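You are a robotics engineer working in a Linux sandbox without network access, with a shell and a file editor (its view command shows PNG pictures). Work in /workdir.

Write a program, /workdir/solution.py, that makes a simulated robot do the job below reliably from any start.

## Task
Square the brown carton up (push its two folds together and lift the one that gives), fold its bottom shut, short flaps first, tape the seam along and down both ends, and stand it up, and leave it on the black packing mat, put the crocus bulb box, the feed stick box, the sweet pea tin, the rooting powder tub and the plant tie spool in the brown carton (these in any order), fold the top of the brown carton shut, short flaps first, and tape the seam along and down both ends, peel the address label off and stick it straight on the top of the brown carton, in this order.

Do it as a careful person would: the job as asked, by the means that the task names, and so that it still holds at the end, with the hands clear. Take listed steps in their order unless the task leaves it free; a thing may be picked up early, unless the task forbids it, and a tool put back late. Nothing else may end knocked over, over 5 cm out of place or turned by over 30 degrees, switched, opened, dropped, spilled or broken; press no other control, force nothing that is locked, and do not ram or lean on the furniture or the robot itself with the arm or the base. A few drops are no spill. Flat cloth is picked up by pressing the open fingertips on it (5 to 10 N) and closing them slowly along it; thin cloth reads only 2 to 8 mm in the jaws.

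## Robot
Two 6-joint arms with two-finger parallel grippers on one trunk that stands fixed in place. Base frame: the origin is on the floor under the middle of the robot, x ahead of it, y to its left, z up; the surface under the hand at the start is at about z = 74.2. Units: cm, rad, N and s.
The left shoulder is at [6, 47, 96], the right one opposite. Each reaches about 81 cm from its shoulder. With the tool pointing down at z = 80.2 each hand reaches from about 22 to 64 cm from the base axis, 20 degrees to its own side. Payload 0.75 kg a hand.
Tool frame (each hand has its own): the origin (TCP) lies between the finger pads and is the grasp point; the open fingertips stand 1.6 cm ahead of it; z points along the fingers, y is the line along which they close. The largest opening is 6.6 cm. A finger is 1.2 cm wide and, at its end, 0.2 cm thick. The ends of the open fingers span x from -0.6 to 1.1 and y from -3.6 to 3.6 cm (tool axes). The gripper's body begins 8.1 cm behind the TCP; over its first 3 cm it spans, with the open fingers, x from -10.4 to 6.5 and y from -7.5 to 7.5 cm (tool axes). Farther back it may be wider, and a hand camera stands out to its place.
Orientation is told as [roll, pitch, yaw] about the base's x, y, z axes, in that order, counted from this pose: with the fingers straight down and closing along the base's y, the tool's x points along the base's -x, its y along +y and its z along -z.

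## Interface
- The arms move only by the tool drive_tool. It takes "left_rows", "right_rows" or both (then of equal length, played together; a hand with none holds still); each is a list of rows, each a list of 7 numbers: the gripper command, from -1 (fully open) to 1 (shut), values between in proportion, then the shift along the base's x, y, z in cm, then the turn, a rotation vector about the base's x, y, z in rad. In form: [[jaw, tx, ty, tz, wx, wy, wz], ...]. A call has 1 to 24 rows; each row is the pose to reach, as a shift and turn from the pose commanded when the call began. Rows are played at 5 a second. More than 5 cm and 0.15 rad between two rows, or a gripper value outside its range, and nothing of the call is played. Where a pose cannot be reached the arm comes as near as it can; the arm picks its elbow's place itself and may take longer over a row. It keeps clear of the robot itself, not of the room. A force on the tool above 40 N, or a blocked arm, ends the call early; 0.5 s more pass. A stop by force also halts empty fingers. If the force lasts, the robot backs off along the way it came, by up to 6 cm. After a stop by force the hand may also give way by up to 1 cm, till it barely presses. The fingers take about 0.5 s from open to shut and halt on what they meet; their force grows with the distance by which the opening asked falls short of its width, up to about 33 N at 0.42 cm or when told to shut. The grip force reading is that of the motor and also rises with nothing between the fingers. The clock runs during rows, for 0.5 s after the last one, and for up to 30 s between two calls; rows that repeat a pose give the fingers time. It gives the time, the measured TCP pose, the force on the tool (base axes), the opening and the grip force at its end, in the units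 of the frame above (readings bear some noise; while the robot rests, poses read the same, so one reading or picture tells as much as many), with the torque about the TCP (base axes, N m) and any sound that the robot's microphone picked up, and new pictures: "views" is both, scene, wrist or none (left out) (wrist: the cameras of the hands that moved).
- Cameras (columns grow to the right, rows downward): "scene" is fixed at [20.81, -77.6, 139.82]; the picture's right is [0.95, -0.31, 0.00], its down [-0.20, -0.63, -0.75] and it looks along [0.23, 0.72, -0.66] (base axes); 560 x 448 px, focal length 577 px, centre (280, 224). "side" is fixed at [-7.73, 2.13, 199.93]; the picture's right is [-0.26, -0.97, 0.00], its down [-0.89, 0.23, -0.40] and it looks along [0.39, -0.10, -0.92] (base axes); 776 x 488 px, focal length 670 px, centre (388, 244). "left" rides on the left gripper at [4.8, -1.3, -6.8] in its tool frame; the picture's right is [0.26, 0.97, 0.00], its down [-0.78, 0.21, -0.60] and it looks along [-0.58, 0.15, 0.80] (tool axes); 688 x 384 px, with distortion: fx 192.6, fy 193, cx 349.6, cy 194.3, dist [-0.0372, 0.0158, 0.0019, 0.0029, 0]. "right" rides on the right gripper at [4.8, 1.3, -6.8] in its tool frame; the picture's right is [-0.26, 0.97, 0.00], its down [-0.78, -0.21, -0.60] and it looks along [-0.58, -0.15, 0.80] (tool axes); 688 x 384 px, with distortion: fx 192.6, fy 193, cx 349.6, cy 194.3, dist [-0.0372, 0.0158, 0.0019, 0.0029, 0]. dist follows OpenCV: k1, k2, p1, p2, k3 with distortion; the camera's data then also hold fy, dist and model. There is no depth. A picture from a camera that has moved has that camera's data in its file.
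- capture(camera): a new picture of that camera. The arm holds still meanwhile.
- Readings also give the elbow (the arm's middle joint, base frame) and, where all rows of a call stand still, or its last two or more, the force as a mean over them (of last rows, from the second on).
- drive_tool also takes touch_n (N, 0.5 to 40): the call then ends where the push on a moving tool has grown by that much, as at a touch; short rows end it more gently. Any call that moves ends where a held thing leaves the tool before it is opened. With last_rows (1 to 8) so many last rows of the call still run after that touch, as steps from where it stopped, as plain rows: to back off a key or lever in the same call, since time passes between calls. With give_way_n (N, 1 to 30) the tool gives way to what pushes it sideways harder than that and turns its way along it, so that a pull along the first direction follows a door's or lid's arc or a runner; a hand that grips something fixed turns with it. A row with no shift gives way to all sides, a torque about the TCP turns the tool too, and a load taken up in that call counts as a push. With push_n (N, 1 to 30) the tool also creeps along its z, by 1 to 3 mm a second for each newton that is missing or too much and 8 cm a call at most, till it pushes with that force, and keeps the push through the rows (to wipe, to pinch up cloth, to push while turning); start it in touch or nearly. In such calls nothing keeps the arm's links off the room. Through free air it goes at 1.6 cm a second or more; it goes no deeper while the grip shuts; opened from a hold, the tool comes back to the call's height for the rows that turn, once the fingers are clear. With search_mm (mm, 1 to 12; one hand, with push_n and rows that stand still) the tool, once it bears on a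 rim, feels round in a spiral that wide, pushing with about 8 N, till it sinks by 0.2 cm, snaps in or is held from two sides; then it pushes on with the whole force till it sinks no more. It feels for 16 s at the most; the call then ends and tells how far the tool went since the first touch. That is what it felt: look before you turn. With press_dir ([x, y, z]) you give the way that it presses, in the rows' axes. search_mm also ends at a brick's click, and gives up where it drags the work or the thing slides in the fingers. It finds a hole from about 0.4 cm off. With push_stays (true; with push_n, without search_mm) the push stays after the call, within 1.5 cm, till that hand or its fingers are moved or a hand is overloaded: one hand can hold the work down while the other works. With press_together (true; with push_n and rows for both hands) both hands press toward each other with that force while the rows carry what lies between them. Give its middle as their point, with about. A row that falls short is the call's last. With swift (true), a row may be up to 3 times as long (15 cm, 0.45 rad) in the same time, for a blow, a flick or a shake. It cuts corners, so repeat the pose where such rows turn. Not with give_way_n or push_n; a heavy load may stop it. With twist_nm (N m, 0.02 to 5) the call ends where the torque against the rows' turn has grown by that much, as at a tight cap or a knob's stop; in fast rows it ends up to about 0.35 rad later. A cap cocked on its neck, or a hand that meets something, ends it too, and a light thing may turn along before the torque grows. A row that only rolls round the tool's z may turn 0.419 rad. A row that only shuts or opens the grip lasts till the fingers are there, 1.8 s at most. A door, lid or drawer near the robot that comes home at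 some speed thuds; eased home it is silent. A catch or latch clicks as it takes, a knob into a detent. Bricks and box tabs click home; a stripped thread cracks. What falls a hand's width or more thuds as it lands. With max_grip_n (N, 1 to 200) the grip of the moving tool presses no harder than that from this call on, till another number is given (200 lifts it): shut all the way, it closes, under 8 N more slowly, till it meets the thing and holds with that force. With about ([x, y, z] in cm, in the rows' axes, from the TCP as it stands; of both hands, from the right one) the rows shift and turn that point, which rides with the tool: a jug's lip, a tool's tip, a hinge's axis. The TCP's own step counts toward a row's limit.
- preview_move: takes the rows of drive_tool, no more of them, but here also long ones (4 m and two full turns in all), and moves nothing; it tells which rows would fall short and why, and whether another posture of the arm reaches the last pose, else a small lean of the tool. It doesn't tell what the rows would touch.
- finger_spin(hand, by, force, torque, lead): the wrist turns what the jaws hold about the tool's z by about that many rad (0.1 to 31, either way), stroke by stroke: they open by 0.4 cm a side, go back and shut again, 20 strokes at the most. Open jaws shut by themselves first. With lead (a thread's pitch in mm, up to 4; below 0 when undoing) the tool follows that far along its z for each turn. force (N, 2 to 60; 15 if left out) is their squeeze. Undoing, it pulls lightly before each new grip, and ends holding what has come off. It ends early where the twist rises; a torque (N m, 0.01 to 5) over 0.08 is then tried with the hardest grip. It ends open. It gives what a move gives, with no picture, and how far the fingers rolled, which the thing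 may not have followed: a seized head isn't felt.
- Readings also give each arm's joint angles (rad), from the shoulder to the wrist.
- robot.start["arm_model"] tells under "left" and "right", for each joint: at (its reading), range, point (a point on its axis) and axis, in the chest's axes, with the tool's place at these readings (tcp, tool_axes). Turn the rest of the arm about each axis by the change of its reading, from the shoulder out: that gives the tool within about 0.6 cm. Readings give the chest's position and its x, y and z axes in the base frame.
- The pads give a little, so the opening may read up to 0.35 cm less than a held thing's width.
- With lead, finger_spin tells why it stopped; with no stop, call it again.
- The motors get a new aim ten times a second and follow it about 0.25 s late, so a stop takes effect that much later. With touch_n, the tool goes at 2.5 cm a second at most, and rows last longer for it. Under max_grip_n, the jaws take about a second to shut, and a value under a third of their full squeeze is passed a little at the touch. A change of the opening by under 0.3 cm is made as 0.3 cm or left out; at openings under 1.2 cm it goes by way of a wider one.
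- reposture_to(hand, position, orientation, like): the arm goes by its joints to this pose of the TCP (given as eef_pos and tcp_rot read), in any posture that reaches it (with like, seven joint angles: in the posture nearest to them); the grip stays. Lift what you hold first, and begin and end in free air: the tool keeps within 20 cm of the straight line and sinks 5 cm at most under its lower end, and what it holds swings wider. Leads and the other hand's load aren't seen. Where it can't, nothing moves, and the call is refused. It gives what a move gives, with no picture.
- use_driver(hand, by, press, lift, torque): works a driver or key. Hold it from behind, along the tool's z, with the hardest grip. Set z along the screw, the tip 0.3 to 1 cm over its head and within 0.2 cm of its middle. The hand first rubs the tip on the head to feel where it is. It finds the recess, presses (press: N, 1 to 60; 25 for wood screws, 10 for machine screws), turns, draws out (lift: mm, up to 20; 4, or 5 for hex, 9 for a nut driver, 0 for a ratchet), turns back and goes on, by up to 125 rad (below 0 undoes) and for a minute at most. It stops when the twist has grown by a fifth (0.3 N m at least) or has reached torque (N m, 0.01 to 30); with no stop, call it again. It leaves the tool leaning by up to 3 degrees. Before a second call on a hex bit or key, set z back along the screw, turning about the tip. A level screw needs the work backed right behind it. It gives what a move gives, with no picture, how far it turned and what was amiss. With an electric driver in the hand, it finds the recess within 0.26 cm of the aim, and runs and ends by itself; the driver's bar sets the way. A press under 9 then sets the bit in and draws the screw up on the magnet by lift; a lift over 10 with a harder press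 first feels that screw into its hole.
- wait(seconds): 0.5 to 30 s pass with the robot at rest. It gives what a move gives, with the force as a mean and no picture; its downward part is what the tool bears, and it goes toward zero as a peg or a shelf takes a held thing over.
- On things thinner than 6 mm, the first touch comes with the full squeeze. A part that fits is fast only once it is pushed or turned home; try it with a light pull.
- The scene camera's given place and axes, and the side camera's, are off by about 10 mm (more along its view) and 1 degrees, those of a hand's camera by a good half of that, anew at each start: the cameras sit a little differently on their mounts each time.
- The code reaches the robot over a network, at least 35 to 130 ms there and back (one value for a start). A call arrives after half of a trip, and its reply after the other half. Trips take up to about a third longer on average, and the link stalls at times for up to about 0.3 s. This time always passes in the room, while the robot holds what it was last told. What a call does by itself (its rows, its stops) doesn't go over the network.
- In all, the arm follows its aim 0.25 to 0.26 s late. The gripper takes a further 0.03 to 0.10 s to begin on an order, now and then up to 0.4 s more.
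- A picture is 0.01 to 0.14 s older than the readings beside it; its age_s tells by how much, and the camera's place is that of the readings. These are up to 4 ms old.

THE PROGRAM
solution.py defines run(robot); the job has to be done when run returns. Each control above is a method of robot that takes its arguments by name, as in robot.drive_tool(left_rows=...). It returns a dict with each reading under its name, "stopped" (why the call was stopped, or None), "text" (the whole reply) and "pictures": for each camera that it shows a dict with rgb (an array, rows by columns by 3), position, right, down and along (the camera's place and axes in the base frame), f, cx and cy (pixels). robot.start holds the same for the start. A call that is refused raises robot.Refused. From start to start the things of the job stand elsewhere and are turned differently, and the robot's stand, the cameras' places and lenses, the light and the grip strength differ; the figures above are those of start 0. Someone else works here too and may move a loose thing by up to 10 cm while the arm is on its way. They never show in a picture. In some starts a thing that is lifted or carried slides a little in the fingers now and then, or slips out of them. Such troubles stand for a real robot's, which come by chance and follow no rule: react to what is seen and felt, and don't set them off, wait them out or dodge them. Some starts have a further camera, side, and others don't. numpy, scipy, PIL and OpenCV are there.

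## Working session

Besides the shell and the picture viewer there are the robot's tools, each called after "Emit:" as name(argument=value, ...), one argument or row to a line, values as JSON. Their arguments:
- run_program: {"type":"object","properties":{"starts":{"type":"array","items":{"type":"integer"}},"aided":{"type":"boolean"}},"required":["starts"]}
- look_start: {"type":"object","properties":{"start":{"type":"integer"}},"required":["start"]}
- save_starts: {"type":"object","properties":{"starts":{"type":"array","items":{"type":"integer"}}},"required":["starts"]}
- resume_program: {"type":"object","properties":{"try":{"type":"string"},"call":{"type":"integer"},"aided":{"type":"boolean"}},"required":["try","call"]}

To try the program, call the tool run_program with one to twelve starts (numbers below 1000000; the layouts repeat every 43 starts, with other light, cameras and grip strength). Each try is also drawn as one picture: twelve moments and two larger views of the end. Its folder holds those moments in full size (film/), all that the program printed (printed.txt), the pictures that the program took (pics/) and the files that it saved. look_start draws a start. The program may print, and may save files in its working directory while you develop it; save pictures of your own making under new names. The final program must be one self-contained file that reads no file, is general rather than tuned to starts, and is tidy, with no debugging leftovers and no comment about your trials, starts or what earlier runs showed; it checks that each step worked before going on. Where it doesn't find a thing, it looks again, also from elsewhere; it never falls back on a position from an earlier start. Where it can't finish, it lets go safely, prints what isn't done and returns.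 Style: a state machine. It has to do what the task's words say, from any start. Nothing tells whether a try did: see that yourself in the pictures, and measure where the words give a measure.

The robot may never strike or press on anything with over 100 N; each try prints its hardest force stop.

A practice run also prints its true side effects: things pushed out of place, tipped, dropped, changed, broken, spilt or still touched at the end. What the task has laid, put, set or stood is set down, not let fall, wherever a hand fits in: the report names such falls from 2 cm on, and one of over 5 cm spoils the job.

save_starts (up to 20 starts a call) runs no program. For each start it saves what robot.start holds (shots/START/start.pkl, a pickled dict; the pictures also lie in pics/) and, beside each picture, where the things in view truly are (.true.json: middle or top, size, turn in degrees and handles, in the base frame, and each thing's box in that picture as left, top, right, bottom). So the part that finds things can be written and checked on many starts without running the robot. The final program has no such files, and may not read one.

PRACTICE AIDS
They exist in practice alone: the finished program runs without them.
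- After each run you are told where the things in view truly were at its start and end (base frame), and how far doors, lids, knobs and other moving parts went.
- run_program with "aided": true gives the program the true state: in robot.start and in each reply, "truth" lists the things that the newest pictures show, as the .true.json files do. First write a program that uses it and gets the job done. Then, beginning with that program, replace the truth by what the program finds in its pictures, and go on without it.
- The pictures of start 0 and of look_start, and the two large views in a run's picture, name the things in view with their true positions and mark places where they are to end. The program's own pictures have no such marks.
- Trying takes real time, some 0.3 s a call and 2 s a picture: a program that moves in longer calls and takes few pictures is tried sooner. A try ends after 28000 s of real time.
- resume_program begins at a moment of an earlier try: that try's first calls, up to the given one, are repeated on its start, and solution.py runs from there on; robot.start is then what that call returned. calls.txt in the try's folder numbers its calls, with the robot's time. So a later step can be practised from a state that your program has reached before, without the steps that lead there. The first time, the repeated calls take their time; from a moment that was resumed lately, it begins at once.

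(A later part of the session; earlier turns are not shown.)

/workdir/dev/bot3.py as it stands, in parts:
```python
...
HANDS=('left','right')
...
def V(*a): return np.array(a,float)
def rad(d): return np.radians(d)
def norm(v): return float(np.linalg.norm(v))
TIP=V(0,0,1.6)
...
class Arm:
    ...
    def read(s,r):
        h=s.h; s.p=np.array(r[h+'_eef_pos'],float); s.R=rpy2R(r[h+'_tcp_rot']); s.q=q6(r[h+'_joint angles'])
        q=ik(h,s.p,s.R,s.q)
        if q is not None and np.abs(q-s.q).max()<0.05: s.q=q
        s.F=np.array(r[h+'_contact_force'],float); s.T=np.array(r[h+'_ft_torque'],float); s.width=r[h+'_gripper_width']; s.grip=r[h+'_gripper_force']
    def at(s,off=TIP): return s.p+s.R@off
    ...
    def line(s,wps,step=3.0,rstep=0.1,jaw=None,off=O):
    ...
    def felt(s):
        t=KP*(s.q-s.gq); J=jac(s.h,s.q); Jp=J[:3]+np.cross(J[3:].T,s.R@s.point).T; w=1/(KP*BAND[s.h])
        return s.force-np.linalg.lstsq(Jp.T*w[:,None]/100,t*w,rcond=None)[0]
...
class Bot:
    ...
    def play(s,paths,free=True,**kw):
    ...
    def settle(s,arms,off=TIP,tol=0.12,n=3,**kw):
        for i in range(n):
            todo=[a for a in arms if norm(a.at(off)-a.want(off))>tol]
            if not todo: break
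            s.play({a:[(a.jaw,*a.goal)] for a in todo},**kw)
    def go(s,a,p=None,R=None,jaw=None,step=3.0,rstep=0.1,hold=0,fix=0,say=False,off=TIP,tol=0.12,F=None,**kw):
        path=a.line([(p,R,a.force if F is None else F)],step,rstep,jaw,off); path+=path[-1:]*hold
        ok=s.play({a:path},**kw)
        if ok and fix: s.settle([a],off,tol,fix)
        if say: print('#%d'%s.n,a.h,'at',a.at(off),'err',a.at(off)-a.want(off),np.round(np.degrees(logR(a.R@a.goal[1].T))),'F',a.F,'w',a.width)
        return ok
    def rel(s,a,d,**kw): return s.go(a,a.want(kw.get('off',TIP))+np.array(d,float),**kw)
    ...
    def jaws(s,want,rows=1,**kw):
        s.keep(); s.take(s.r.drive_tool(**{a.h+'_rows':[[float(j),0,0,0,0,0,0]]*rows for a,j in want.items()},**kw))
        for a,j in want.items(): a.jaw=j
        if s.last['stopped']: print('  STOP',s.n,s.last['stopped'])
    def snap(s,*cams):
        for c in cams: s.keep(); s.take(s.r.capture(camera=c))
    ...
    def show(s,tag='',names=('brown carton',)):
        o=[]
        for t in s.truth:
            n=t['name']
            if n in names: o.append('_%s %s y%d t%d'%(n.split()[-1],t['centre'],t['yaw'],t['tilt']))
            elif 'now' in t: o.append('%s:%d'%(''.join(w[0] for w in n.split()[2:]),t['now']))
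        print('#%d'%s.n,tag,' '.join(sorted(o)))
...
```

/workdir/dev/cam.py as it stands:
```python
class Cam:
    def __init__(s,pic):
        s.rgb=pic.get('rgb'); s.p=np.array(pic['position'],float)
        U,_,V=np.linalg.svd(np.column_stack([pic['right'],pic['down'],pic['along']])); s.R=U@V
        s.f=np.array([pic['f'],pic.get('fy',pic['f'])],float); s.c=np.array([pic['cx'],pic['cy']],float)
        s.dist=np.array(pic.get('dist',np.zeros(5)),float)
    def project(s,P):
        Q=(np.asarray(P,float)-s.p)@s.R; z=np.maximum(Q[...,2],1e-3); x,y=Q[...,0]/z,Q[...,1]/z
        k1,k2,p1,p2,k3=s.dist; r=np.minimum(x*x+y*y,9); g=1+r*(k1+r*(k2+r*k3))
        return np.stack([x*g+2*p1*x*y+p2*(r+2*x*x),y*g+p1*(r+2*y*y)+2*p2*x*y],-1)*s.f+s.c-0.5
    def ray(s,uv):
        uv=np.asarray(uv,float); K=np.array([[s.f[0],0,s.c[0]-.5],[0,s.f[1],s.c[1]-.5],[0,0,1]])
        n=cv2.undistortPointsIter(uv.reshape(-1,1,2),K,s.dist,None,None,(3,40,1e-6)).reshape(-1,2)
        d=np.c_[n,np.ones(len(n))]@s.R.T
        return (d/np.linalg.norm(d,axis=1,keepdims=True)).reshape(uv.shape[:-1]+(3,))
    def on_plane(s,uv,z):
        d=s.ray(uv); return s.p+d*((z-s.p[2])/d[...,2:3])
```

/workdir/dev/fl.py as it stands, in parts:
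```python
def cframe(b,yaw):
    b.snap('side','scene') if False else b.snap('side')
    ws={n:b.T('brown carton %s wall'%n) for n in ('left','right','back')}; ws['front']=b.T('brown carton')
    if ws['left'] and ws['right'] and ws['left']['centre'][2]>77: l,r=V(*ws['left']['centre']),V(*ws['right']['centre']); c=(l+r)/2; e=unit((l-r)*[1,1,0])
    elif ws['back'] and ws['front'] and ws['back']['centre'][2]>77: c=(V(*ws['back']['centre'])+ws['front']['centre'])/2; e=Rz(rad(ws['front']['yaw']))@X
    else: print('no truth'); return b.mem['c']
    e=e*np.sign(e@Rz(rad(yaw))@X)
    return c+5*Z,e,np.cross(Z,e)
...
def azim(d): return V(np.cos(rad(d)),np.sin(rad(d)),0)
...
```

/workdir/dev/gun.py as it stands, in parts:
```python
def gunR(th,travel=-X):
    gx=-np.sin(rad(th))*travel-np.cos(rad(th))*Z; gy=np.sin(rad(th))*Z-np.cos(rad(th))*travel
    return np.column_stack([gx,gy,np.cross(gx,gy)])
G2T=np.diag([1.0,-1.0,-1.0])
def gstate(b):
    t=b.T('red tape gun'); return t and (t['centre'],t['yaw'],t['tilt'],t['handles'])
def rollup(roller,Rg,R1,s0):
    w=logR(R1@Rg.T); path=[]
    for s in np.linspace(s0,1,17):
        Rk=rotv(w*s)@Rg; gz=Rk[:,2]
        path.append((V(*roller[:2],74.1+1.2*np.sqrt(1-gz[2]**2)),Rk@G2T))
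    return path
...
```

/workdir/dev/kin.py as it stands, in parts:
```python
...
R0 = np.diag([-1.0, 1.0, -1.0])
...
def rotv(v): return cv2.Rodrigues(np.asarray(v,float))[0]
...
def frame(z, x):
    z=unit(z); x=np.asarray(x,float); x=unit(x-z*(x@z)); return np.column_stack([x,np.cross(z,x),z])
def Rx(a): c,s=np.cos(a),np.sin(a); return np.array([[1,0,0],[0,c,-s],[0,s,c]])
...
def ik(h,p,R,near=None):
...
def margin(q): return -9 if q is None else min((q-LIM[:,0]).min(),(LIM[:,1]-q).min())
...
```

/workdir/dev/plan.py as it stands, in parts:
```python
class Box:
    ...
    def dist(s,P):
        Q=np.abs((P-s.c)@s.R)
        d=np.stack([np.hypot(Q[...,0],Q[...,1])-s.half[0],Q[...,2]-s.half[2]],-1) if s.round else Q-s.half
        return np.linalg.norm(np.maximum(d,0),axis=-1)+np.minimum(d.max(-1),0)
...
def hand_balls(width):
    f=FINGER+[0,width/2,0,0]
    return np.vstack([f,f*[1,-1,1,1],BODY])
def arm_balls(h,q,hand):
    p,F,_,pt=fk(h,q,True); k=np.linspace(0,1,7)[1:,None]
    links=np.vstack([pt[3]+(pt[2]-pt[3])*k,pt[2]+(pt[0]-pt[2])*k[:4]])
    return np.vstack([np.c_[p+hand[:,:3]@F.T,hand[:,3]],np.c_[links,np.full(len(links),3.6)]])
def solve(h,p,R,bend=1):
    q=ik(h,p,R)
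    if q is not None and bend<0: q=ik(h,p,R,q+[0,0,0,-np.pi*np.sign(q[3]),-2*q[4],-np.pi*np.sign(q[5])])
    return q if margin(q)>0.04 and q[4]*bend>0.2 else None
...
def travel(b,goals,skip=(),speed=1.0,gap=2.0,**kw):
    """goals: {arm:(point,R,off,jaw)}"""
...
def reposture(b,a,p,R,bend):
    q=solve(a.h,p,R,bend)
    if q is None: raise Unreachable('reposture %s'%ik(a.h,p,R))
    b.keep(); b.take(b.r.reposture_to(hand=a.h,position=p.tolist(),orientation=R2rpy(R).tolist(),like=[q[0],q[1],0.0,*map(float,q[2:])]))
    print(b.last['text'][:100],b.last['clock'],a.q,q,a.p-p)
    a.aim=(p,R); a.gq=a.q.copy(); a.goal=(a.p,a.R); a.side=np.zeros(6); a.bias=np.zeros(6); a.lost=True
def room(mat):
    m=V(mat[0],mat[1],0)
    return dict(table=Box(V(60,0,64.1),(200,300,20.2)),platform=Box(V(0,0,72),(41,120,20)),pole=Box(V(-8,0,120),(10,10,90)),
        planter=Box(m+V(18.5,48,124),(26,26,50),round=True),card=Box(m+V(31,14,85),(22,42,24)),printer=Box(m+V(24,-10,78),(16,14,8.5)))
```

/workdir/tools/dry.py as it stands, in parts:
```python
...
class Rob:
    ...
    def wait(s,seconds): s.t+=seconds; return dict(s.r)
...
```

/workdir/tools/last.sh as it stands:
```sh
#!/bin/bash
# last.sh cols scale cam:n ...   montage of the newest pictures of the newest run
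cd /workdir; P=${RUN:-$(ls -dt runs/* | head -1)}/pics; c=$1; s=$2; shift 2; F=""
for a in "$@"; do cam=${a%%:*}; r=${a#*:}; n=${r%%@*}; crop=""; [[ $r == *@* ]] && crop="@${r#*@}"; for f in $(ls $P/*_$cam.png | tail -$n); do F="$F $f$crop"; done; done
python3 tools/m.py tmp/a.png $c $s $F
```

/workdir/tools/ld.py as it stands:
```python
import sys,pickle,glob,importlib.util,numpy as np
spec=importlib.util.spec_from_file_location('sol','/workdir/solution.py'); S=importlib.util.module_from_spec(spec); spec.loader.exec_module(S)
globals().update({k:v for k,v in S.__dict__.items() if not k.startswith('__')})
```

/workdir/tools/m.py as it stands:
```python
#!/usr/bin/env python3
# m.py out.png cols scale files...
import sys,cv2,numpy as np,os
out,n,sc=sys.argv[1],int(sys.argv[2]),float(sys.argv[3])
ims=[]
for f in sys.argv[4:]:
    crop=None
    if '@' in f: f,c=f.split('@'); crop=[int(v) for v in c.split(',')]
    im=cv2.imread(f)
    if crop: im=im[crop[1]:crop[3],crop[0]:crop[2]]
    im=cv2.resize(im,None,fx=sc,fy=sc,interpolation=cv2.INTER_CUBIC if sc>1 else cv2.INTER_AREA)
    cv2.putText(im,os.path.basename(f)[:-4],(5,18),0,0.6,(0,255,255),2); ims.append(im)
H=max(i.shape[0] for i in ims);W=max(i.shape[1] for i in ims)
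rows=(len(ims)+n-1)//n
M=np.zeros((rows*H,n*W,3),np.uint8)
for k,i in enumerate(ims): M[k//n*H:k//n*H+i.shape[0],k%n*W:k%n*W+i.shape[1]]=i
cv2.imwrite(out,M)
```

```bash
cd /workdir; cat tools/common.py | head -40; python3 - <<'E'
import json,glob,numpy as np,collections,pickle
for s in range(40):
    T={}
    for f in glob.glob('/workdir/shots/%d/pics/*.true.json'%s):
        d=json.load(open(f)); d=d if isinstance(d,list) else d.get('things',d)
        for t in d: T[t['name']]=t
    if not T: continue
    g=lambda n:(np.round(T[n].get('centre',T[n].get('top'))[:2]).astype(int).tolist()+[int(T[n]['yaw'])]) if n in T else None
    if s==0: print(list(T))
    print(s,len(glob.glob('/workdir/shots/%d/pics/*side.png'%s)),*[g(n) for n in ['black packing mat','brown carton','red tape gun','address label','crocus bulb box','feed stick box','sweet pea tin','rooting powder tub','plant tie spool']])
E
```

```text
import sys,pickle,json,glob,os
sys.path[:0]=['/workdir/dev','/workdir/tools']
exec(open('/workdir/dev/kin.py').read()); exec(open('/workdir/dev/cam.py').read())
np.set_printoptions(suppress=True,linewidth=200,precision=2)
def loadpic(f):
    d=json.load(open(f[:-4]+'.json')); d['rgb']=cv2.imread(f)[:,:,::-1].copy(); return d
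def poly(im,c,P,col=(0,0,255),closed=True,sc=1):
    P=np.array(P,float)
    if closed: P=np.vstack([P,P[:1]])
    for a,b in zip(P[:-1],P[1:]):
        L=a+(b-a)*np.linspace(0,1,30)[:,None]; L=L[((L-c.p)@c.R[:,2])>1]
        if len(L)>1:
            uv=(c.project(L)+0.5)*sc-0.5; uv=uv[np.abs(uv).max(1)<3000]
            if len(uv)>1: cv2.polylines(im,[(uv*16).astype(np.int32)],False,col,1,cv2.LINE_AA,4)
['brown carton', 'black packing mat', 'crocus bulb box', 'brown carton inside', 'feed stick box', 'sweet pea tin', 'rooting powder tub', 'plant tie spool', 'address label', 'hanging planter', 'brown carton back wall', 'brown carton back bottom flap', 'brown carton left wall', 'brown carton front bottom flap', 'brown carton left bottom flap', 'brown carton right wall']
0 1 [38, -22, 90] [38, -14, -90] None [62, -32, -90] [31, 15, -66] [43, 7, 80] [53, 14, -177] [56, 6, -179] [55, -20, -24]
1 1 [44, -12, 90] [44, -4, -90] None [66, -22, -90] [33, 27, -2] [45, 18, -87] [55, 19, -78] [64, 14, 16] [47, 27, 109]
2 1 [44, -17, 90] [36, -11, -73] None [68, -29, -79] [34, 7, 172] [60, 23, -48] [46, 9, 21] [61, -3, 120] [62, -15, -76]
3 1 [38, -7, 90] [32, 0, -79] None [66, -19, -101] [35, 19, 103] [34, 36, 9] [48, 28, 17] [58, 9, -31] [56, -9, 132]
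4 1 [38, -17, 90] [34, -14, -88] None [58, -28, -86] [31, 9, 113] [40, 25, 160] [43, 14, 2] [55, 2, 94] [57, -12, -43]
5 1 [38, -12, 90] [35, -6, -96] None [59, -24, -99] [30, 16, -65] [45, 15, 50] [56, -8, -153] [55, 13, 79] [56, 2, -165]
6 1 [38, -22, 90] [38, -14, -90] None [62, -32, -90] [27, 14, 120] [40, 8, -87] [53, 9, 77] [57, 0, -90] [48, 1, 81]
7 1 [44, -17, 90] [45, -8, -96] None [66, -28, -89] [34, 21, -70] [45, 15, 83] [32, 11, 169] [60, 17, -147] [60, -10, -87]
8 1 [44, -7, 90] [44, 0, -90] None [66, -17, -90] [33, 24, 45] [45, 22, -87] [62, 8, -88] [61, 18, -54] [61, 27, -120]
9 1 [44, -7, 90] [44, 0, -90] None [66, -17, -90] [34, 25, 116] [46, 31, -90] [56, 26, -70] [64, 21, -90] [64, 13, -165]
10 1 [38, -17, 90] [38, -10, -90] None [62, -27, -90] [31, 12, -87] [40, 21, 173] [49, 8, 139] [39, 11, -33] [58, 10, 96]
11 1 [38, -7, 90] None None [64, -21, -87] [33, 30, 114] [42, 19, 166] [56, 31, 73] [58, 21, -120] [56, 10, 111]
12 1 [44, -17, 90] [39, -15, -98] None [63, -28, -90] [33, 10, 179] [44, 19, -71] [51, 7, 144] [60, 10, -78] [61, -9, 159]
13 1 [44, -2, 90] [40, -4, -74] None [70, -16, -82] [32, 25, -94] [51, 31, -121] [34, 41, 73] [62, 26, -72] [62, 15, -32]
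14 1 [44, -17, 90] [44, -10, -90] None [66, -27, -90] [32, 19, -115] [45, 12, -87] [53, 8, -117] [64, -11, -69] [62, 15, -19]
15 1 [44, -12, 90] [43, -7, -87] None [65, -23, -106] [33, 23, -69] [46, 24, -76] [55, 21, -99] [62, 9, -155] [44, 12, 0]
16 1 [44, -7, 90] [38, 3, -93] None [64, -19, -101] [32, 22, -94] [45, 27, -101] [55, 27, 166] [62, 16, 102] [60, -5, -25]
17 1 [44, -22, 90] [44, -14, -90] None [66, -32, -90] [36, 7, -87] [45, 17, 74] [60, 11, 23] [37, 16, 176] [48, 6, 43]
18 1 [44, -17, 90] [38, -15, -87] None [70, -31, -91] [38, 21, -90] [54, 16, -87] [33, 8, 76] [63, 12, -163] [60, -6, 158]
19 1 [38, -22, 90] [38, -14, -90] None [62, -32, -90] [38, 3, -5] [42, 13, 29] [55, 10, -132] [58, -14, 23] [50, 2, -15]
20 1 [44, -17, 90] [43, -14, -78] None [67, -27, -87] [33, 12, 79] [44, 15, -80] [53, 11, -16] [62, 15, 170] [61, -7, -65]
21 1 [38, -7, 90] [38, 0, -90] None [62, -17, -90] [33, 27, -89] [42, 25, -70] [54, 19, -37] [57, 27, -85] [56, 3, 29]
22 1 [44, -22, 90] [39, -18, -77] None [69, -32, -97] [35, 5, 107] [44, 9, 100] [42, 22, -169] [56, 11, -141] [64, 11, -11]
23 1 [38, -12, 90] [35, -6, -78] None [66, -24, -94] [31, 19, -150] [45, 19, -166] [57, 17, -12] [58, -3, 9] [57, 6, -124]
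24 1 [38, -12, 90] [38, -7, -110] None [62, -22, -86] [38, 27, 179] [30, 17, -48] [43, 13, 11] [55, 15, -57] [57, 7, -80]
26 1 [38, -7, 90] [32, -6, -89] None [62, -19, -90] [32, 24, -93] [41, 21, -88] [49, 19, 94] [42, 30, -82] [58, 14, 76]
27 1 [44, -17, 90] [38, -15, -71] None [65, -28, -102] [36, 16, -67] [50, 13, -98] [51, 26, -5] [62, -13, 176] [62, -4, 126]
28 1 [44, -17, 90] [44, -10, -90] None [66, -27, -90] [32, 20, -69] [44, 9, 116] [57, 16, 92] [60, 4, -169] [62, -13, 28]
29 1 [38, -12, 90] [38, -4, -90] None [62, -22, -90] [30, 13, -5] [46, 27, -102] [33, 25, -45] [57, 12, 71] [56, -9, -112]
30 1 [44, -7, 90] [37, 1, -88] None [70, -22, -81] [34, 22, 69] [44, 36, -156] [60, 17, -67] [48, 18, -33] [61, -7, 139]
31 1 [44, -7, 90] [44, 0, -90] None [66, -17, -90] [34, 31, 103] [62, 7, 82] [54, 22, -87] [61, -5, -166] [62, 22, -41]
32 1 [44, -12, 90] [44, -4, -90] None [66, -22, -90] [35, 14, 130] [34, 26, 5] [58, 20, -106] [45, 23, -166] [52, 12, 2]
33 1 [38, -7, 90] [32, -9, -87] None [58, -17, -96] [30, 33, -86] [39, 24, -78] [49, 22, -119] [58, 9, 161] [55, -6, 98]
34 1 [38, -12, 90] [38, -4, -90] None [62, -22, -90] [48, 16, -87] [40, 18, -87] [58, 19, -173] [59, -6, -40] [57, 5, 129]
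35 1 [38, -17, 90] [38, -10, -90] None [62, -27, -90] [29, 16, 95] [40, 19, 121] [56, 16, 17] [38, 8, 107] [52, 8, 3]
36 1 [44, -12, 90] [35, -3, -81] None [65, -24, -79] [35, 15, 157] [53, 25, -72] [51, 13, -89] [60, -12, 49] [61, -4, -57]
37 1 [38, -12, 90] [38, -10, -93] None [58, -24, -90] [38, 30, -127] [41, 18, -88] [55, 25, 88] [51, 14, -79] [55, -10, 97]
38 1 [38, -7, 90] [38, 0, -90] None [62, -17, -90] [42, 19, 167] [40, 32, 94] [57, 1, -118] [51, 30, -148] [55, 10, -179]
39 1 [38, -12, 90] [38, -4, -90] None [62, -22, -90] [30, 13, -117] [40, 21, 112] [49, 16, -87] [58, 16, -44] [56, -10, -110]
```

```bash
cd /workdir; cat > tmp/f1.py <<'E'
exec(open('/workdir/tools/ld.py').read())
import itertools
def pose(h,C,psi,phi,al,cam):
    e=azim(psi); s=1 if h=='right' else -1; d=-s*e; u=rotv(e*rad(phi))@Z
    R=frame(d*np.cos(rad(al))-u*np.sin(rad(al)),u*cam); return C+s*e*11.35-R@TIP,R
def path(C0,C1,sg,M,mid,end,a0,a1,am):
    out=[]
    for t in np.linspace(0,1,9): out.append((C0+(M-C0)*[t*t,t*t,t],-45+(mid+45)*t*t,0,a0+(am-a0)*t))
    for f in np.linspace(0,180,25)[1:]: out.append((M,mid,sg*f,am*np.cos(rad(f))))
    for t in np.linspace(1,0,9)[1:]: out.append((C1+(M-C1)*[t*t,t*t,t],end+(mid-end)*t*t,sg*180,-(a1+(am-a1)*t)))
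    return out
W=room((38.5,-7)); hb=hand_balls(6.6)
def score(h,pa,cam,bend):
    P=[pose(h,*x,cam) for x in pa]
    q=solve(h,*P[0],bend)
    if q is None: return V(-9,0,0,0)
    qs=[q]
    for p,R in P[1:]:
        q=ik(h,p,R,qs[-1])
        if q is None: return V(-9,0,0,0)
        qs.append(q)
    qs=np.array(qs); B=np.array([arm_balls(h,q,hb)[:-4] for q in qs])
    return V(min(margin(q) for q in qs),(qs[:,4]*bend).min(),qs[:,2].min(),min((W[k].dist(B[...,:3])-B[...,3]).min() for k in ('table','platform')))
d=7.5
for M,mid,end in ((V(35,-11,94),-47,-45),(V(35,-11,94),-45,-45),(V(38,-10,92),-90,-90),(V(38,-10,92),-90,-45)):
  print(M,mid,end)
  for h in HANDS:
    best=[]
    for a0,am in itertools.product((30,38,45,52),(10,25,40)):
      for cam,bend in itertools.product((1,-1),(1,-1)):
        m=np.array([score(h,path(V(cx,cy,92.1-d),V(cx,cy,74.2+d),1,M,mid,end,a0,a0,am),cam,bend) for cx in (37.5,40) for cy in (-14,-6)]).min(0)
        best.append((min(m[0]*2,m[1]-0.2,m[2]-0.5,m[3]/8),a0,am,cam,bend,m))
    for x in sorted(best,key=lambda x:-x[0])[:4]: print('  ',h,'%.2f'%x[0],*x[1:])
E
python3 tmp/f1.py
```

```text
[ 35. -11.  94.] -47 -45
   left 0.07 38 10 1 -1 [0.34 0.36 1.75 0.58]
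   left 0.07 38 25 1 -1 [0.59 0.36 1.75 0.58]
   left 0.06 45 10 1 -1 [0.34 0.26 1.66 1.88]
   left 0.06 45 25 1 -1 [0.6  0.26 1.66 1.88]
   right 0.29 45 10 1 1 [0.14 1.52 0.81 7.22]
   right 0.29 52 10 1 1 [0.14 1.43 0.85 7.27]
   right 0.24 38 10 1 1 [0.12 1.59 0.76 7.17]
   right 0.14 38 25 1 1 [0.07 1.59 0.78 7.17]
[ 35. -11.  94.] -45 -45
   left 0.07 38 10 1 -1 [0.38 0.36 1.75 0.58]
   left 0.07 38 25 1 -1 [0.59 0.36 1.75 0.58]
   left 0.06 45 10 1 -1 [0.39 0.26 1.66 1.88]
   left 0.06 45 25 1 -1 [0.6  0.26 1.66 1.88]
   right 0.22 38 10 1 1 [0.11 1.59 0.76 7.17]
   right 0.22 45 10 1 1 [0.11 1.52 0.8  7.22]
   right 0.22 52 10 1 1 [0.11 1.43 0.84 7.27]
   right 0.06 30 10 1 1 [0.03 1.68 0.68 6.52]
[ 38. -10.  92.] -90 -90
   left 0.22 30 10 -1 -1 [0.47 0.48 1.61 1.78]
   left 0.17 30 25 -1 -1 [0.47 0.37 1.61 1.78]
   left 0.16 38 10 -1 -1 [0.5  0.36 1.55 3.31]
   left 0.06 38 25 -1 -1 [0.5  0.26 1.55 3.31]
   right 0.40 52 40 1 1 [0.3  0.66 0.9  7.27]
   right 0.40 52 40 -1 -1 [0.24 0.66 0.9  7.27]
   right 0.40 52 25 1 1 [0.3  0.66 0.9  7.27]
   right 0.40 52 25 -1 -1 [0.22 0.66 0.9  7.27]
[ 38. -10.  92.] -90 -45
   left -1.43 30 10 -1 -1 [-0.71  0.48  1.81 -3.53]
   left -1.43 30 25 -1 -1 [-0.72  0.37  1.69 -3.53]
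   left -1.48 30 10 1 -1 [-0.74  0.48  1.81 -0.73]
   left -1.48 38 10 1 -1 [-0.74  0.36  1.75  0.58]
   right 0.40 52 40 1 1 [0.25 0.77 0.9  7.27]
   right 0.40 52 40 -1 -1 [0.24 0.77 0.9  7.27]
   right 0.40 52 25 1 1 [0.25 1.06 0.9  7.27]
   right 0.40 52 25 -1 -1 [0.22 1.06 0.9  7.27]
```

```bash
cd /workdir; sed -i "/print(b.last\['text'\]\[:100\]/d" dev/plan.py
cat >> dev/gun.py <<'E'
def putgun(b,e):
    R=b.R; off=b.mem['off']; roller,Rg=b.mem['gun']; foot=off+V(0,0,2.9); R1=gunR(10,-e)
    travel(b,{R:(V(*roller[:2],82),R1@G2T,foot,None)})
    path=rollup(roller,Rg,R1,0.0)[::-1]
    b.go(R,path[0][0]+1.2*Z,off=foot,step=1.5,fix=1)
    R.load=(0.002,R.load[1]); R.held=np.zeros((0,4)); R.point=TIP
    b.play({R:R.line(path[:-2],off=foot)},free=False)
    R.load=(0,O); g=roller+Rg@V(-18.6,3.36,-0.9); Rt=Rg@Rx(rad(9))@G2T
    b.go(R,g,Rt,off=O,step=1,free=False,say=1); b.jaws({R:-0.3},2); b.snap('scene'); print(gstate(b))
    b.go(R,g+20*Z,off=O)
E
cat > dev/ov.py <<'E'
def palm(h,C,psi,phi,al,cam,out=0):
    e=azim(psi); s=1 if h=='right' else -1; d=-s*e; u=rotv(e*rad(phi))@Z
    return C+s*e*(11.35+out),frame(d*np.cos(rad(al))-u*np.sin(rad(al)),u*cam),d
def turnover(b,c,e,to,N=10,jaw=-1,dbg=True):
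    L,R=b.L,b.R; psi=np.degrees(np.arctan2(e[1],e[0])); d=7.0
    C0=V(c[0],c[1],92.1-d); C1=V(to[0],to[1],74.2+d); M=V(to[0],to[1],93); cam={L:-1,R:1}; a0={L:35,R:45}; a1={L:33,R:45}; am={L:12,R:25}
    def W(a,C,ps,phi,al,f=0,out=0):
        p,Rt,dd=palm(a.h,C,ps,phi,al,cam[a],out); return p,Rt,f*dd
    def both(fn,**kw):
        P={a:[(a.jaw,p-Rt@TIP,Rt,F) for p,Rt,F in fn(a)] for a in (L,R)}
        ok=b.play(P,**{'free':False,**kw})
        if dbg: b.snap('scene'); t=b.T('brown carton'); print(b.n,t and (t['centre'],t['yaw'],t['tilt']),'gap %.2f'%norm(L.at()-R.at()),L.F,R.F)
        return ok
    p,Rt,_=W(L,C0,psi,0,a0[L],0,4); travel(b,{L:(V(30,14,105),R0,O,jaw)}); reposture(b,L,p-Rt@TIP+V(0,4,14),Rt,-1)
    travel(b,{a:(*W(a,C0,psi,0,a0[a],0,3)[:2],TIP,jaw) for a in (L,R)}); b.settle([L,R])
    both(lambda a:[W(a,C0,psi,0,a0[a],0,o) for o in (2,1.2,0.6,0.2)]+[W(a,C0,psi,0,a0[a],f) for f in (2,5,8,N,N)])
    both(lambda a:[W(a,C0+(M-C0)*[t*t,t*t,t],psi+(-90-psi)*t*t,0,a0[a]+(am[a]-a0[a])*t,N) for t in np.linspace(0,1,16)[1:]])
    for k in (0,1): both(lambda a:[W(a,M,-90,f,am[a]*np.cos(rad(f)),N) for f in np.linspace(90*k,90*k+90,16)[1:]])
    both(lambda a:[W(a,M+(C1-M)*t,-90,180,-(am[a]+(a1[a]-am[a])*min(1,t*1.2)),N) for t in np.linspace(0,0.9,10)[1:]])
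    both(lambda a:[W(a,C1+z*Z,-90,180,-a1[a],N) for z in (0.8,0.4,0,-0.3,-0.3)])
    both(lambda a:[W(a,C1,-90,180,-a1[a],f,o) for f,o in ((5,0),(0,0),(0,1),(0,3))])
    both(lambda a:[W(a,C1+z*Z,-90,180,-a1[a],0,o) for z,o in ((2,4),(6,5),(10,6),(14,6),(18,6))],free=True)
E
cat > dev/e37.py <<'E'
def main(b):
    L,R=b.L,b.R; c,e,n=b.mem['c']
    b.go(R,c-19*e+9*Z,gunR(20,-e)@G2T,off=b.mem['off'])
    b.go(L,F=O,free=False); b.rel(L,6*Z+3*azim(80)); travel(b,{L:(V(36,22,104),R0,O,-1)})
    putgun(b,e)
    reposture(b,R,V(40,-32,104),R0,1)
    c,e,n=b.mem['c']=cframe(b,-45); print(c,e)
    turnover(b,c,e,(38,-9))
    b.snap('side'); b.show()
E
./mk -r 057 164 dev/sq.py dev/fl.py dev/gun.py dev/ov.py dev/e37.py; python3 tools/dry.py
```

```text
ok t=61
```

Emit:
resume_program(
  try="057_start21",
  call=164,
  aided=true,
)

```text
start 21: the program ran to its end; ended at 315 s after 38 calls; force stops 3, the hardest at 52 N; side effects: none; picture: runs/058_start21/film.png
truly, at the start (base frame, cm): brown carton middle [38.5, 0.5, 74.4], turned -90.0 degrees; black packing mat top [38.5, -7.0, 74.2], turned 90.0 degrees; crocus bulb box middle [33.4, 27.2, 76.0], turned -89.0 degrees; brown carton inside top [34.0, 0.5, 82.0], turned -90.0 degrees; feed stick box middle [42.5, 24.8, 75.2], turned -70.0 degrees; sweet pea tin middle [54.4, 19.2, 75.1], turned -37.0 degrees; rooting powder tub middle [56.6, 27.4, 76.0], turned -85.0 degrees; plant tie spool middle [56.5, 3.4, 76.0], turned 29.0 degrees; address label middle [61.5, -17.0, 81.5], turned -90.0 degrees; hanging planter middle [57.0, 41.0, 121.1], turned 90.0 degrees; brown carton front bottom flap middle [29.6, 0.5, 74.4], turned to 0.0 degrees (shut 90.0, open 0.0); brown carton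 back bottom flap middle [29.6, -14.5, 75.3], turned to 0.0 degrees (shut 90.0, open 0.0); brown carton left wall middle [38.5, 4.0, 75.0], turned to 2.0 degrees (shut 90.0, open 0.0); brown carton left bottom flap middle [30.0, 4.0, 75.0], turned to 0.0 degrees (shut 90.0, open 0.0); brown carton back wall middle [38.5, -14.5, 75.3], turned to 178.0 degrees (shut 90.0, open 0.0); brown carton left top flap middle [47.0, 4.0, 75.0], turned to 0.0 degrees (shut 90.0, open 0.0)
truly, at the end (base frame, cm): brown carton middle [53.2, -7.2, 86.8], turned 99.0 degrees; black packing mat top [38.5, -7.0, 74.2], turned 90.0 degrees; crocus bulb box middle [33.4, 27.2, 76.0], turned -89.0 degrees; brown carton inside top [45.7, -8.4, 91.3], turned 99.0 degrees; feed stick box middle [42.5, 24.8, 75.2], turned -70.0 degrees; sweet pea tin middle [54.4, 19.2, 75.1], turned -37.0 degrees; rooting powder tub middle [56.6, 27.4, 76.0], turned -85.0 degrees; plant tie spool middle [56.5, 3.4, 76.0], turned 29.0 degrees; address label middle [61.5, -17.0, 81.5], turned -90.0 degrees; brown carton right bottom flap middle [44.3, -0.9, 91.5], turned to 89.7 degrees (shut 90.0, open 0.0); brown carton right wall middle [43.8, 2.9, 86.8], turned to 87.4 degrees (shut 90.0, open 0.0); brown carton left bottom flap middle [46.9, -15.4, 91.5], turned to 89.7 degrees (shut 90.0, open 0.0); brown carton left wall middle [47.4, -19.2, 86.8], turned to 87.4 degrees (shut 90.0, open 0.0); brown carton back bottom flap middle [41.7, -8.4, 91.9], turned to 89.8 degrees (shut 90.0, open 0.0); brown carton front bottom flap middle [49.5, -7.8, 92.0], turned to 88.5 degrees (shut 90.0, open 0.0); brown carton back wall middle [38.0, -9.0, 86.8], turned to 92.6 degrees (shut 90.0, open 0.0)
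truly, parts that move: brown carton front bottom flap turns from 90 (shut) to 0 (open) degrees: 0 at the start, 0 to 88.5 on the way, 88.5 at the end; brown carton back bottom flap turns from 90 (shut) to 0 (open) degrees: 0 at the start, 0 to 90.3 on the way, 89.8 at the end; brown carton left wall turns from 90 (shut) to 0 (open) degrees: 2 at the start, 2 to 87.5 on the way, 87.4 at the end; brown carton left bottom flap turns from 90 (shut) to 0 (open) degrees: 0 at the start, 0 to 90.2 on the way, 89.7 at the end; brown carton back wall turns from 90 (shut) to 0 (open) degrees: 178 at the start, 92.5 to 178 on the way, 92.6 at the end; brown carton left top flap turns from 90 (shut) to 0 (open) degrees: 0 at the start, 0 to 0.1 on the way, 0.1 at the end; brown carton right bottom flap turns from 90 (shut) to 0 (open) degrees: 90.2 at the start, 89.7 to 90.2 on the way, 89.7 at the end; brown carton right wall turns from 90 (shut) to 0 (open) degrees: 87.4 at the start, 87.4 to 87.5 on the way, 87.4 at the end
#174 right at [ 38.7  -37.97  76.  ] err [ 0.09 -0.1   0.  ] [ 0. -0. -0.] F [2.9 1.4 0.2] w 2.05
([43.0, -36.0, 76.9], 3.0, 0, [[33.8, -38.2, 76.9]])
[37.9  -9.75 91.8 ] [ 0.69 -0.72 -0.  ]
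187 ([43.5, -4.5, 86.8], 134.0, 90) gap 23.75 [-13.5  17.7   3.5] [15.4 -9.  -2.8]
189 ([42.5, -8.9, 88.4], 92.0, 90) gap 23.20 [-6.1 15.8  0.3] [  6.6 -12.4  -2.9]
191 ([45.3, -9.4, 86.7], 88.0, 89) gap 22.99 [-5.1 15.4  9.5] [ -6.2 -12.8  10.7]
193 ([48.6, -9.3, 91.4], 88.0, 109) gap 22.85 [ 7.4  4.8 -3.1] [ 6.6 -8.  -3.7]
  STOP 194 stopped in row 8 (left hand): the force on the tool passed its limit at 47 N (the readings are from after the stop); the commanded pose is now the mea
195 ([53.1, -9.9, 88.2], 90.0, 96) gap 23.52 [ 2.8 -2.2  2.2] [ 5.3 -0.3 -4.5]
  STOP 196 stopped in row 4 (left hand): the force on the tool passed its limit at 48 N (the readings are from after the stop); the commanded pose is now the mea
197 ([54.3, -9.1, 87.0], 95.0, 91) gap 24.01 [ 2.8 -2.4  0.8] [ 2.1  1.3 -4.1]
  STOP 198 stopped in row 4 (left hand): the force on the tool passed its limit at 52 N (the readings are from after the stop); the commanded pose is now the mea
199 ([54.3, -9.2, 86.8], 94.0, 90) gap 24.44 [-0.8  1.7  1.3] [ 1.5  1.3 -3.2]
201 ([53.2, -7.2, 86.8], 99.0, 90) gap 34.15 [-1.3 -0.2 -3.4] [ 0.2  0.2 -3.4]
#202  _carton [53.2, -7.2, 86.8] y99 t90 bbf:89 bw:92 fbf:88 lbf:89 lw:87 rbf:89 rtf:-1 rw:87
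```

```bash
cd /workdir; tools/last.sh 4 1.2 scene:8@60,30,420,400
```

```text
(no output)
```

View /workdir/tmp/a.png

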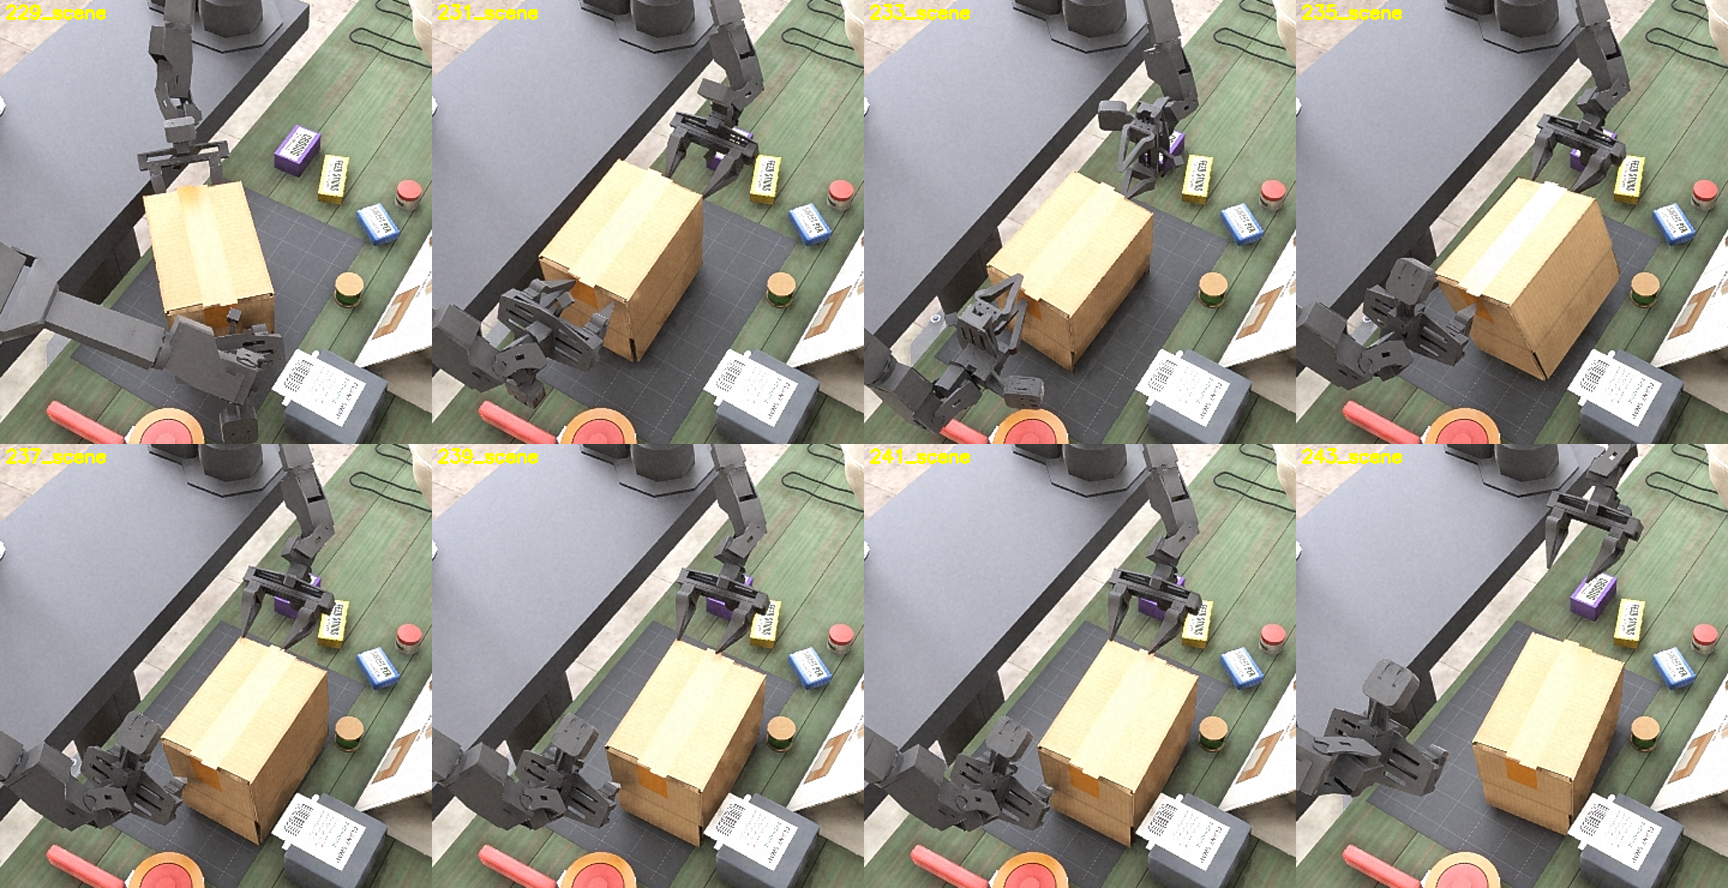

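```bash
cd /workdir; grep -n "" runs/058_start21/calls.txt | sed -n 180,190p; cat > dev/e38.py <<'E'
def main(b):
    L,R=b.L,b.R; c,e,n=b.mem['c']; psi=np.degrees(np.arctan2(e[1],e[0])); C0=V(c[0],c[1],85.1); cam={L:-1,R:1}; a0={L:35,R:45}
    def W(a,C,ps,phi,al,f=0,out=0):
        p,Rt,dd=palm(a.h,C,ps,phi,al,cam[a],out); return p,Rt,f*dd
    def rep():
        b.snap('scene'); t=b.T('brown carton inside') or b.T('brown carton'); print(b.n,b.last['clock'],t and (t.get('top',t.get('centre')),t['yaw'],t['tilt']),'z %.2f %.2f'%(L.at()[2],R.at()[2]),'gap %.2f'%norm(L.at()-R.at()),L.F,R.F,L.felt(),R.felt())
    def both(fn,**kw):
        P={a:[(a.jaw,p-Rt@TIP,Rt,F) for p,Rt,F in fn(a)] for a in (L,R)}
        ok=b.play(P,**{'free':False,**kw}); rep()
    rep()
    for N in (10,20):
        both(lambda a:[W(a,C0,psi,0,a0[a],N)]*3)
        both(lambda a:[W(a,C0+z*Z,psi,0,a0[a],N) for z in (1,2,3,4)])
        b.wait(1); rep(); b.wait(2); rep()
        both(lambda a:[W(a,C0+z*Z,psi,0,a0[a],f,o) for z,f,o in ((3,N,0),(2,5,0),(1,0,0),(0,0,1),(0,0,1),(0,0,0),(0,5,0),(0,10,0),(0,15,0))])
E
./mk -r 058 186 dev/sq.py dev/fl.py dev/gun.py dev/ov.py dev/e38.py; python3 tools/dry.py
```

```text
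180:180 285.0 s drive_tool
181:181 288.0 s reposture_to
182:182 290.9 s drive_tool
183:183 291.7 s drive_tool
184:184 292.6 s drive_tool
185:185 293.4 s drive_tool
186:186 295.9 s drive_tool
187:187 296.0 s capture
188:188 299.7 s drive_tool
189:189 299.9 s capture
190:190 303.5 s drive_tool
Traceback KeyError 'tilt' [('main', 466), ('rep', 462)]
 t=0
```

Emit:
resume_program(
  try="058_start21",
  call=186,
  aided=true,
)

```text
start 21: the program ran to its end; ended at 296 s after 1 calls; force stops 0; side effects: sw carton right is still touched; sw carton left is still touched; picture: runs/059_start21/film.png
truly, at the start (base frame, cm): brown carton middle [38.5, 0.5, 74.4], turned -90.0 degrees; black packing mat top [38.5, -7.0, 74.2], turned 90.0 degrees; crocus bulb box middle [33.4, 27.2, 76.0], turned -89.0 degrees; brown carton inside top [34.0, 0.5, 82.0], turned -90.0 degrees; feed stick box middle [42.5, 24.8, 75.2], turned -70.0 degrees; sweet pea tin middle [54.4, 19.2, 75.1], turned -37.0 degrees; rooting powder tub middle [56.6, 27.4, 76.0], turned -85.0 degrees; plant tie spool middle [56.5, 3.4, 76.0], turned 29.0 degrees; address label middle [61.5, -17.0, 81.5], turned -90.0 degrees; hanging planter middle [57.0, 41.0, 121.1], turned 90.0 degrees; brown carton front bottom flap middle [29.6, 0.5, 74.4], turned to 0.0 degrees (shut 90.0, open 0.0); brown carton back bottom flap middle [29.6, -14.5, 75.3], turned to 0.0 degrees (shut 90.0, open 0.0); brown carton left wall middle [38.5, 4.0, 75.0], turned to 2.0 degrees (shut 90.0, open 0.0); brown carton left bottom flap middle [30.0, 4.0, 75.0], turned to 0.0 degrees (shut 90.0, open 0.0); brown carton back wall middle [38.5, -14.5, 75.3], turned to 178.0 degrees (shut 90.0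, open 0.0); brown carton left top flap middle [47.0, 4.0, 75.0], turned to 0.0 degrees (shut 90.0, open 0.0)
truly, at the end (base frame, cm): brown carton middle [43.5, -4.5, 86.8], turned 134.0 degrees; crocus bulb box middle [33.4, 27.2, 76.0], turned -89.0 degrees; brown carton inside top [38.0, -9.9, 91.3], turned 134.0 degrees; feed stick box middle [42.5, 24.8, 75.2], turned -70.0 degrees; sweet pea tin middle [54.4, 19.2, 75.1], turned -37.0 degrees; rooting powder tub middle [56.6, 27.4, 76.0], turned -85.0 degrees; plant tie spool middle [56.5, 3.4, 76.0], turned 29.0 degrees; address label middle [61.5, -17.0, 81.5], turned -90.0 degrees; brown carton right wall middle [30.0, -1.7, 86.8], turned to 87.5 degrees (shut 90.0, open 0.0); brown carton left wall middle [45.6, -17.6, 86.8], turned to 87.5 degrees (shut 90.0, open 0.0); brown carton left top flap middle [45.6, -17.6, 78.4], turned to 0.0 degrees (shut 90.0, open 0.0); brown carton right top flap middle [30.0, -1.6, 78.4], turned to -0.0 degrees (shut 90.0, open 0.0); brown carton right bottom flap middle [32.5, -4.5, 91.5], turned to 89.7 degrees (shut 90.0, open 0.0); brown carton left bottom flap middle [43.1, -14.8, 91.5], turned to 90.1 degrees (shut 90.0, open 0.0); brown carton back bottom flap middle [34.8, -12.1, 91.9], turned to 90.0 degrees (shut 90.0, open 0.0); brown carton back wall middle [32.1, -14.8, 86.8], turned to 92.5 degrees (shut 90.0, open 0.0)
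truly, parts that move: brown carton front bottom flap turns from 90 (shut) to 0 (open) degrees: 0 at the start, 0 to 88.5 on the way, 88.5 at the end; brown carton back bottom flap turns from 90 (shut) to 0 (open) degrees: 0 at the start, 0 to 90 on the way, 90 at the end; brown carton left wall turns from 90 (shut) to 0 (open) degrees: 2 at the start, 2 to 87.5 on the way, 87.5 at the end; brown carton left bottom flap turns from 90 (shut) to 0 (open) degrees: 0 at the start, 0 to 90.1 on the way, 90.1 at the end; brown carton back wall turns from 90 (shut) to 0 (open) degrees: 178 at the start, 92.5 to 178 on the way, 92.5 at the end; brown carton left top flap turns from 90 (shut) to 0 (open) degrees: 0 at the start, 0 to 0 on the way, 0 at the end; brown carton right bottom flap turns from 90 (shut) to 0 (open) degrees: 89.7 at the start, 89.7 to 89.7 on the way, 89.7 at the end; brown carton right wall turns from 90 (shut) to 0 (open) degrees: 87.5 at the start, 87.5 to 87.5 on the way, 87.5 at the end
Traceback KeyError 'clock' [('main', 466), ('rep', 462)]
```

```bash
cd /workdir; sed -i "s/b.last\['clock'\],//; s/t\['tilt'\])/t.get('tilt'))/" dev/e38.py; ./mk -r 058 186 dev/sq.py dev/fl.py dev/gun.py dev/ov.py dev/e38.py; python3 tools/dry.py
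```

```text
ok t=16
```

Emit:
resume_program(
  try="058_start21",
  call=186,
  aided=true,
)

```text
start 21: the program ran to its end; ended at 317 s after 21 calls; force stops 0; side effects: sw carton right is still touched; sw carton left is still touched; picture: runs/060_start21/film.png
truly, at the start (base frame, cm): brown carton middle [38.5, 0.5, 74.4], turned -90.0 degrees; black packing mat top [38.5, -7.0, 74.2], turned 90.0 degrees; crocus bulb box middle [33.4, 27.2, 76.0], turned -89.0 degrees; brown carton inside top [34.0, 0.5, 82.0], turned -90.0 degrees; feed stick box middle [42.5, 24.8, 75.2], turned -70.0 degrees; sweet pea tin middle [54.4, 19.2, 75.1], turned -37.0 degrees; rooting powder tub middle [56.6, 27.4, 76.0], turned -85.0 degrees; plant tie spool middle [56.5, 3.4, 76.0], turned 29.0 degrees; address label middle [61.5, -17.0, 81.5], turned -90.0 degrees; hanging planter middle [57.0, 41.0, 121.1], turned 90.0 degrees; brown carton front bottom flap middle [29.6, 0.5, 74.4], turned to 0.0 degrees (shut 90.0, open 0.0); brown carton back bottom flap middle [29.6, -14.5, 75.3], turned to 0.0 degrees (shut 90.0, open 0.0); brown carton left wall middle [38.5, 4.0, 75.0], turned to 2.0 degrees (shut 90.0, open 0.0); brown carton left bottom flap middle [30.0, 4.0, 75.0], turned to 0.0 degrees (shut 90.0, open 0.0); brown carton back wall middle [38.5, -14.5, 75.3], turned to 178.0 degrees (shut 90.0, open 0.0); brown carton left top flap middle [47.0, 4.0, 75.0], turned to 0.0 degrees (shut 90.0, open 0.0)
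truly, at the end (base frame, cm): brown carton middle [43.7, -4.8, 86.9], turned 134.0 degrees; crocus bulb box middle [33.4, 27.2, 76.0], turned -89.0 degrees; brown carton inside top [38.2, -10.2, 91.3], turned 134.0 degrees; feed stick box middle [42.5, 24.8, 75.2], turned -70.0 degrees; sweet pea tin middle [54.4, 19.2, 75.1], turned -37.0 degrees; rooting powder tub middle [56.6, 27.4, 76.0], turned -85.0 degrees; plant tie spool middle [56.5, 3.4, 76.0], turned 29.0 degrees; address label middle [61.5, -17.0, 81.5], turned -90.0 degrees; brown carton right wall middle [30.1, -1.9, 86.9], turned to 87.4 degrees (shut 90.0, open 0.0); brown carton left wall middle [45.8, -17.9, 86.8], turned to 87.4 degrees (shut 90.0, open 0.0); brown carton left top flap middle [45.8, -17.9, 78.4], turned to 0.0 degrees (shut 90.0, open 0.0); brown carton right bottom flap middle [32.7, -4.8, 91.6], turned to 89.7 degrees (shut 90.0, open 0.0); brown carton right top flap middle [30.1, -1.9, 78.4], turned to -0.0 degrees (shut 90.0, open 0.0); brown carton left bottom flap middle [43.3, -15.1, 91.5], turned to 89.8 degrees (shut 90.0, open 0.0); brown carton back bottom flap middle [35.0, -12.4, 92.0], turned to 89.8 degrees (shut 90.0, open 0.0); brown carton back wall middle [32.3, -15.1, 86.9], turned to 92.6 degrees (shut 90.0, open 0.0)
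truly, parts that move: brown carton front bottom flap turns from 90 (shut) to 0 (open) degrees: 0 at the start, 0 to 88.5 on the way, 88.5 at the end; brown carton back bottom flap turns from 90 (shut) to 0 (open) degrees: 0 at the start, 0 to 90 on the way, 89.8 at the end; brown carton left wall turns from 90 (shut) to 0 (open) degrees: 2 at the start, 2 to 87.5 on the way, 87.4 at the end; brown carton left bottom flap turns from 90 (shut) to 0 (open) degrees: 0 at the start, 0 to 90.1 on the way, 89.8 at the end; brown carton back wall turns from 90 (shut) to 0 (open) degrees: 178 at the start, 92.5 to 178 on the way, 92.6 at the end; brown carton left top flap turns from 90 (shut) to 0 (open) degrees: 0 at the start, 0 to 0 on the way, 0 at the end; brown carton right wall turns from 90 (shut) to 0 (open) degrees: 87.5 at the start, 87.4 to 87.5 on the way, 87.4 at the end; brown carton right top flap turns from 90 (shut) to 0 (open) degrees: -0 at the start, -0 to -0 on the way, -0 at the end
187 ([38.0, -9.9, 91.3], 134.0, None) z 84.93 84.34 gap 23.75 [-13.5  17.7   3.5] [15.4 -9.  -2.8] [ 5.8  -1.91  2.6 ] [-8.36  8.35  1.3 ]
189 ([38.0, -9.9, 91.3], 134.0, None) z 84.96 84.32 gap 23.75 [-12.9  16.7   3.4] [16.1 -7.4 -3.2] [ 8.26 -7.2   1.06] [-8.47  8.56  2.1 ]
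191 ([38.1, -9.9, 91.3], 135.0, None) z 88.67 88.38 gap 23.82 [-9.6 10.1 -5. ] [ 8.  -9.1 -4.6] [ 8.18 -8.1  -1.55] [-7.61  9.18  1.43]
193 ([38.1, -10.0, 91.3], 135.0, None) z 88.74 88.44 gap 23.79 [-10.3  11.7  -4.2] [  9.7 -10.5  -3.7] [  9.89 -11.58  -0.58] [-7.27  9.43  1.03]
195 ([38.2, -10.0, 91.3], 135.0, None) z 88.86 88.53 gap 23.83 [-9.7 10.4 -4. ] [  8.4 -11.7  -3.9] [  9.68 -10.92  -3.03] [-7.49  9.57  0.72]
197 ([38.0, -9.8, 91.3], 135.0, None) z 84.79 84.42 gap 23.75 [-15.7  23.4   2.8] [ 15.9 -12.3  -3.4] [ 16.04 -20.29  -4.07] [-9.72 13.21  0.19]
  STOP 198 stopped in row 3 (right hand): the arm was blocked (hand on something outside); the commanded pose is now the measured one
199 ([38.0, -9.9, 91.3], 135.0, None) z 84.82 84.46 gap 23.79 [ 0.1 -1.1  0.6] [ 1.1 -0.6 -0.1] [-1.53  3.54 -2.72] [-0.46  0.25 -4.01]
  STOP 200 stopped in row 5 (right hand): the arm was blocked (hand on something outside); the commanded pose is now the measured one
201 ([38.4, -10.3, 91.3], 135.0, None) z 88.19 88.27 gap 23.85 [-1.   1.9  2.4] [2.5 0.  2.8] [-1.47  3.41 -3.54] [-0.38  0.29 -4.06]
203 ([38.4, -10.3, 91.3], 135.0, None) z 88.13 88.03 gap 23.86 [ 0.3 -0.6  1.7] [2.2 1.1 2.3] [-5.12 11.04 -1.4 ] [-1.12 -0.14 -2.86]
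205 ([38.4, -10.3, 91.3], 135.0, None) z 88.09 87.98 gap 23.86 [-0.6  0.3  1.7] [1.7 0.6 2. ] [-6.89 14.68 -0.86] [-1.7  -0.52 -2.48]
207 ([38.2, -10.2, 91.3], 134.0, None) z 85.67 84.68 gap 23.74 [-17.1  20.9   3.7] [ 20.1 -12.   -2.3] [-2.27 18.75  5.11] [-12.62  13.17   0.13]
```

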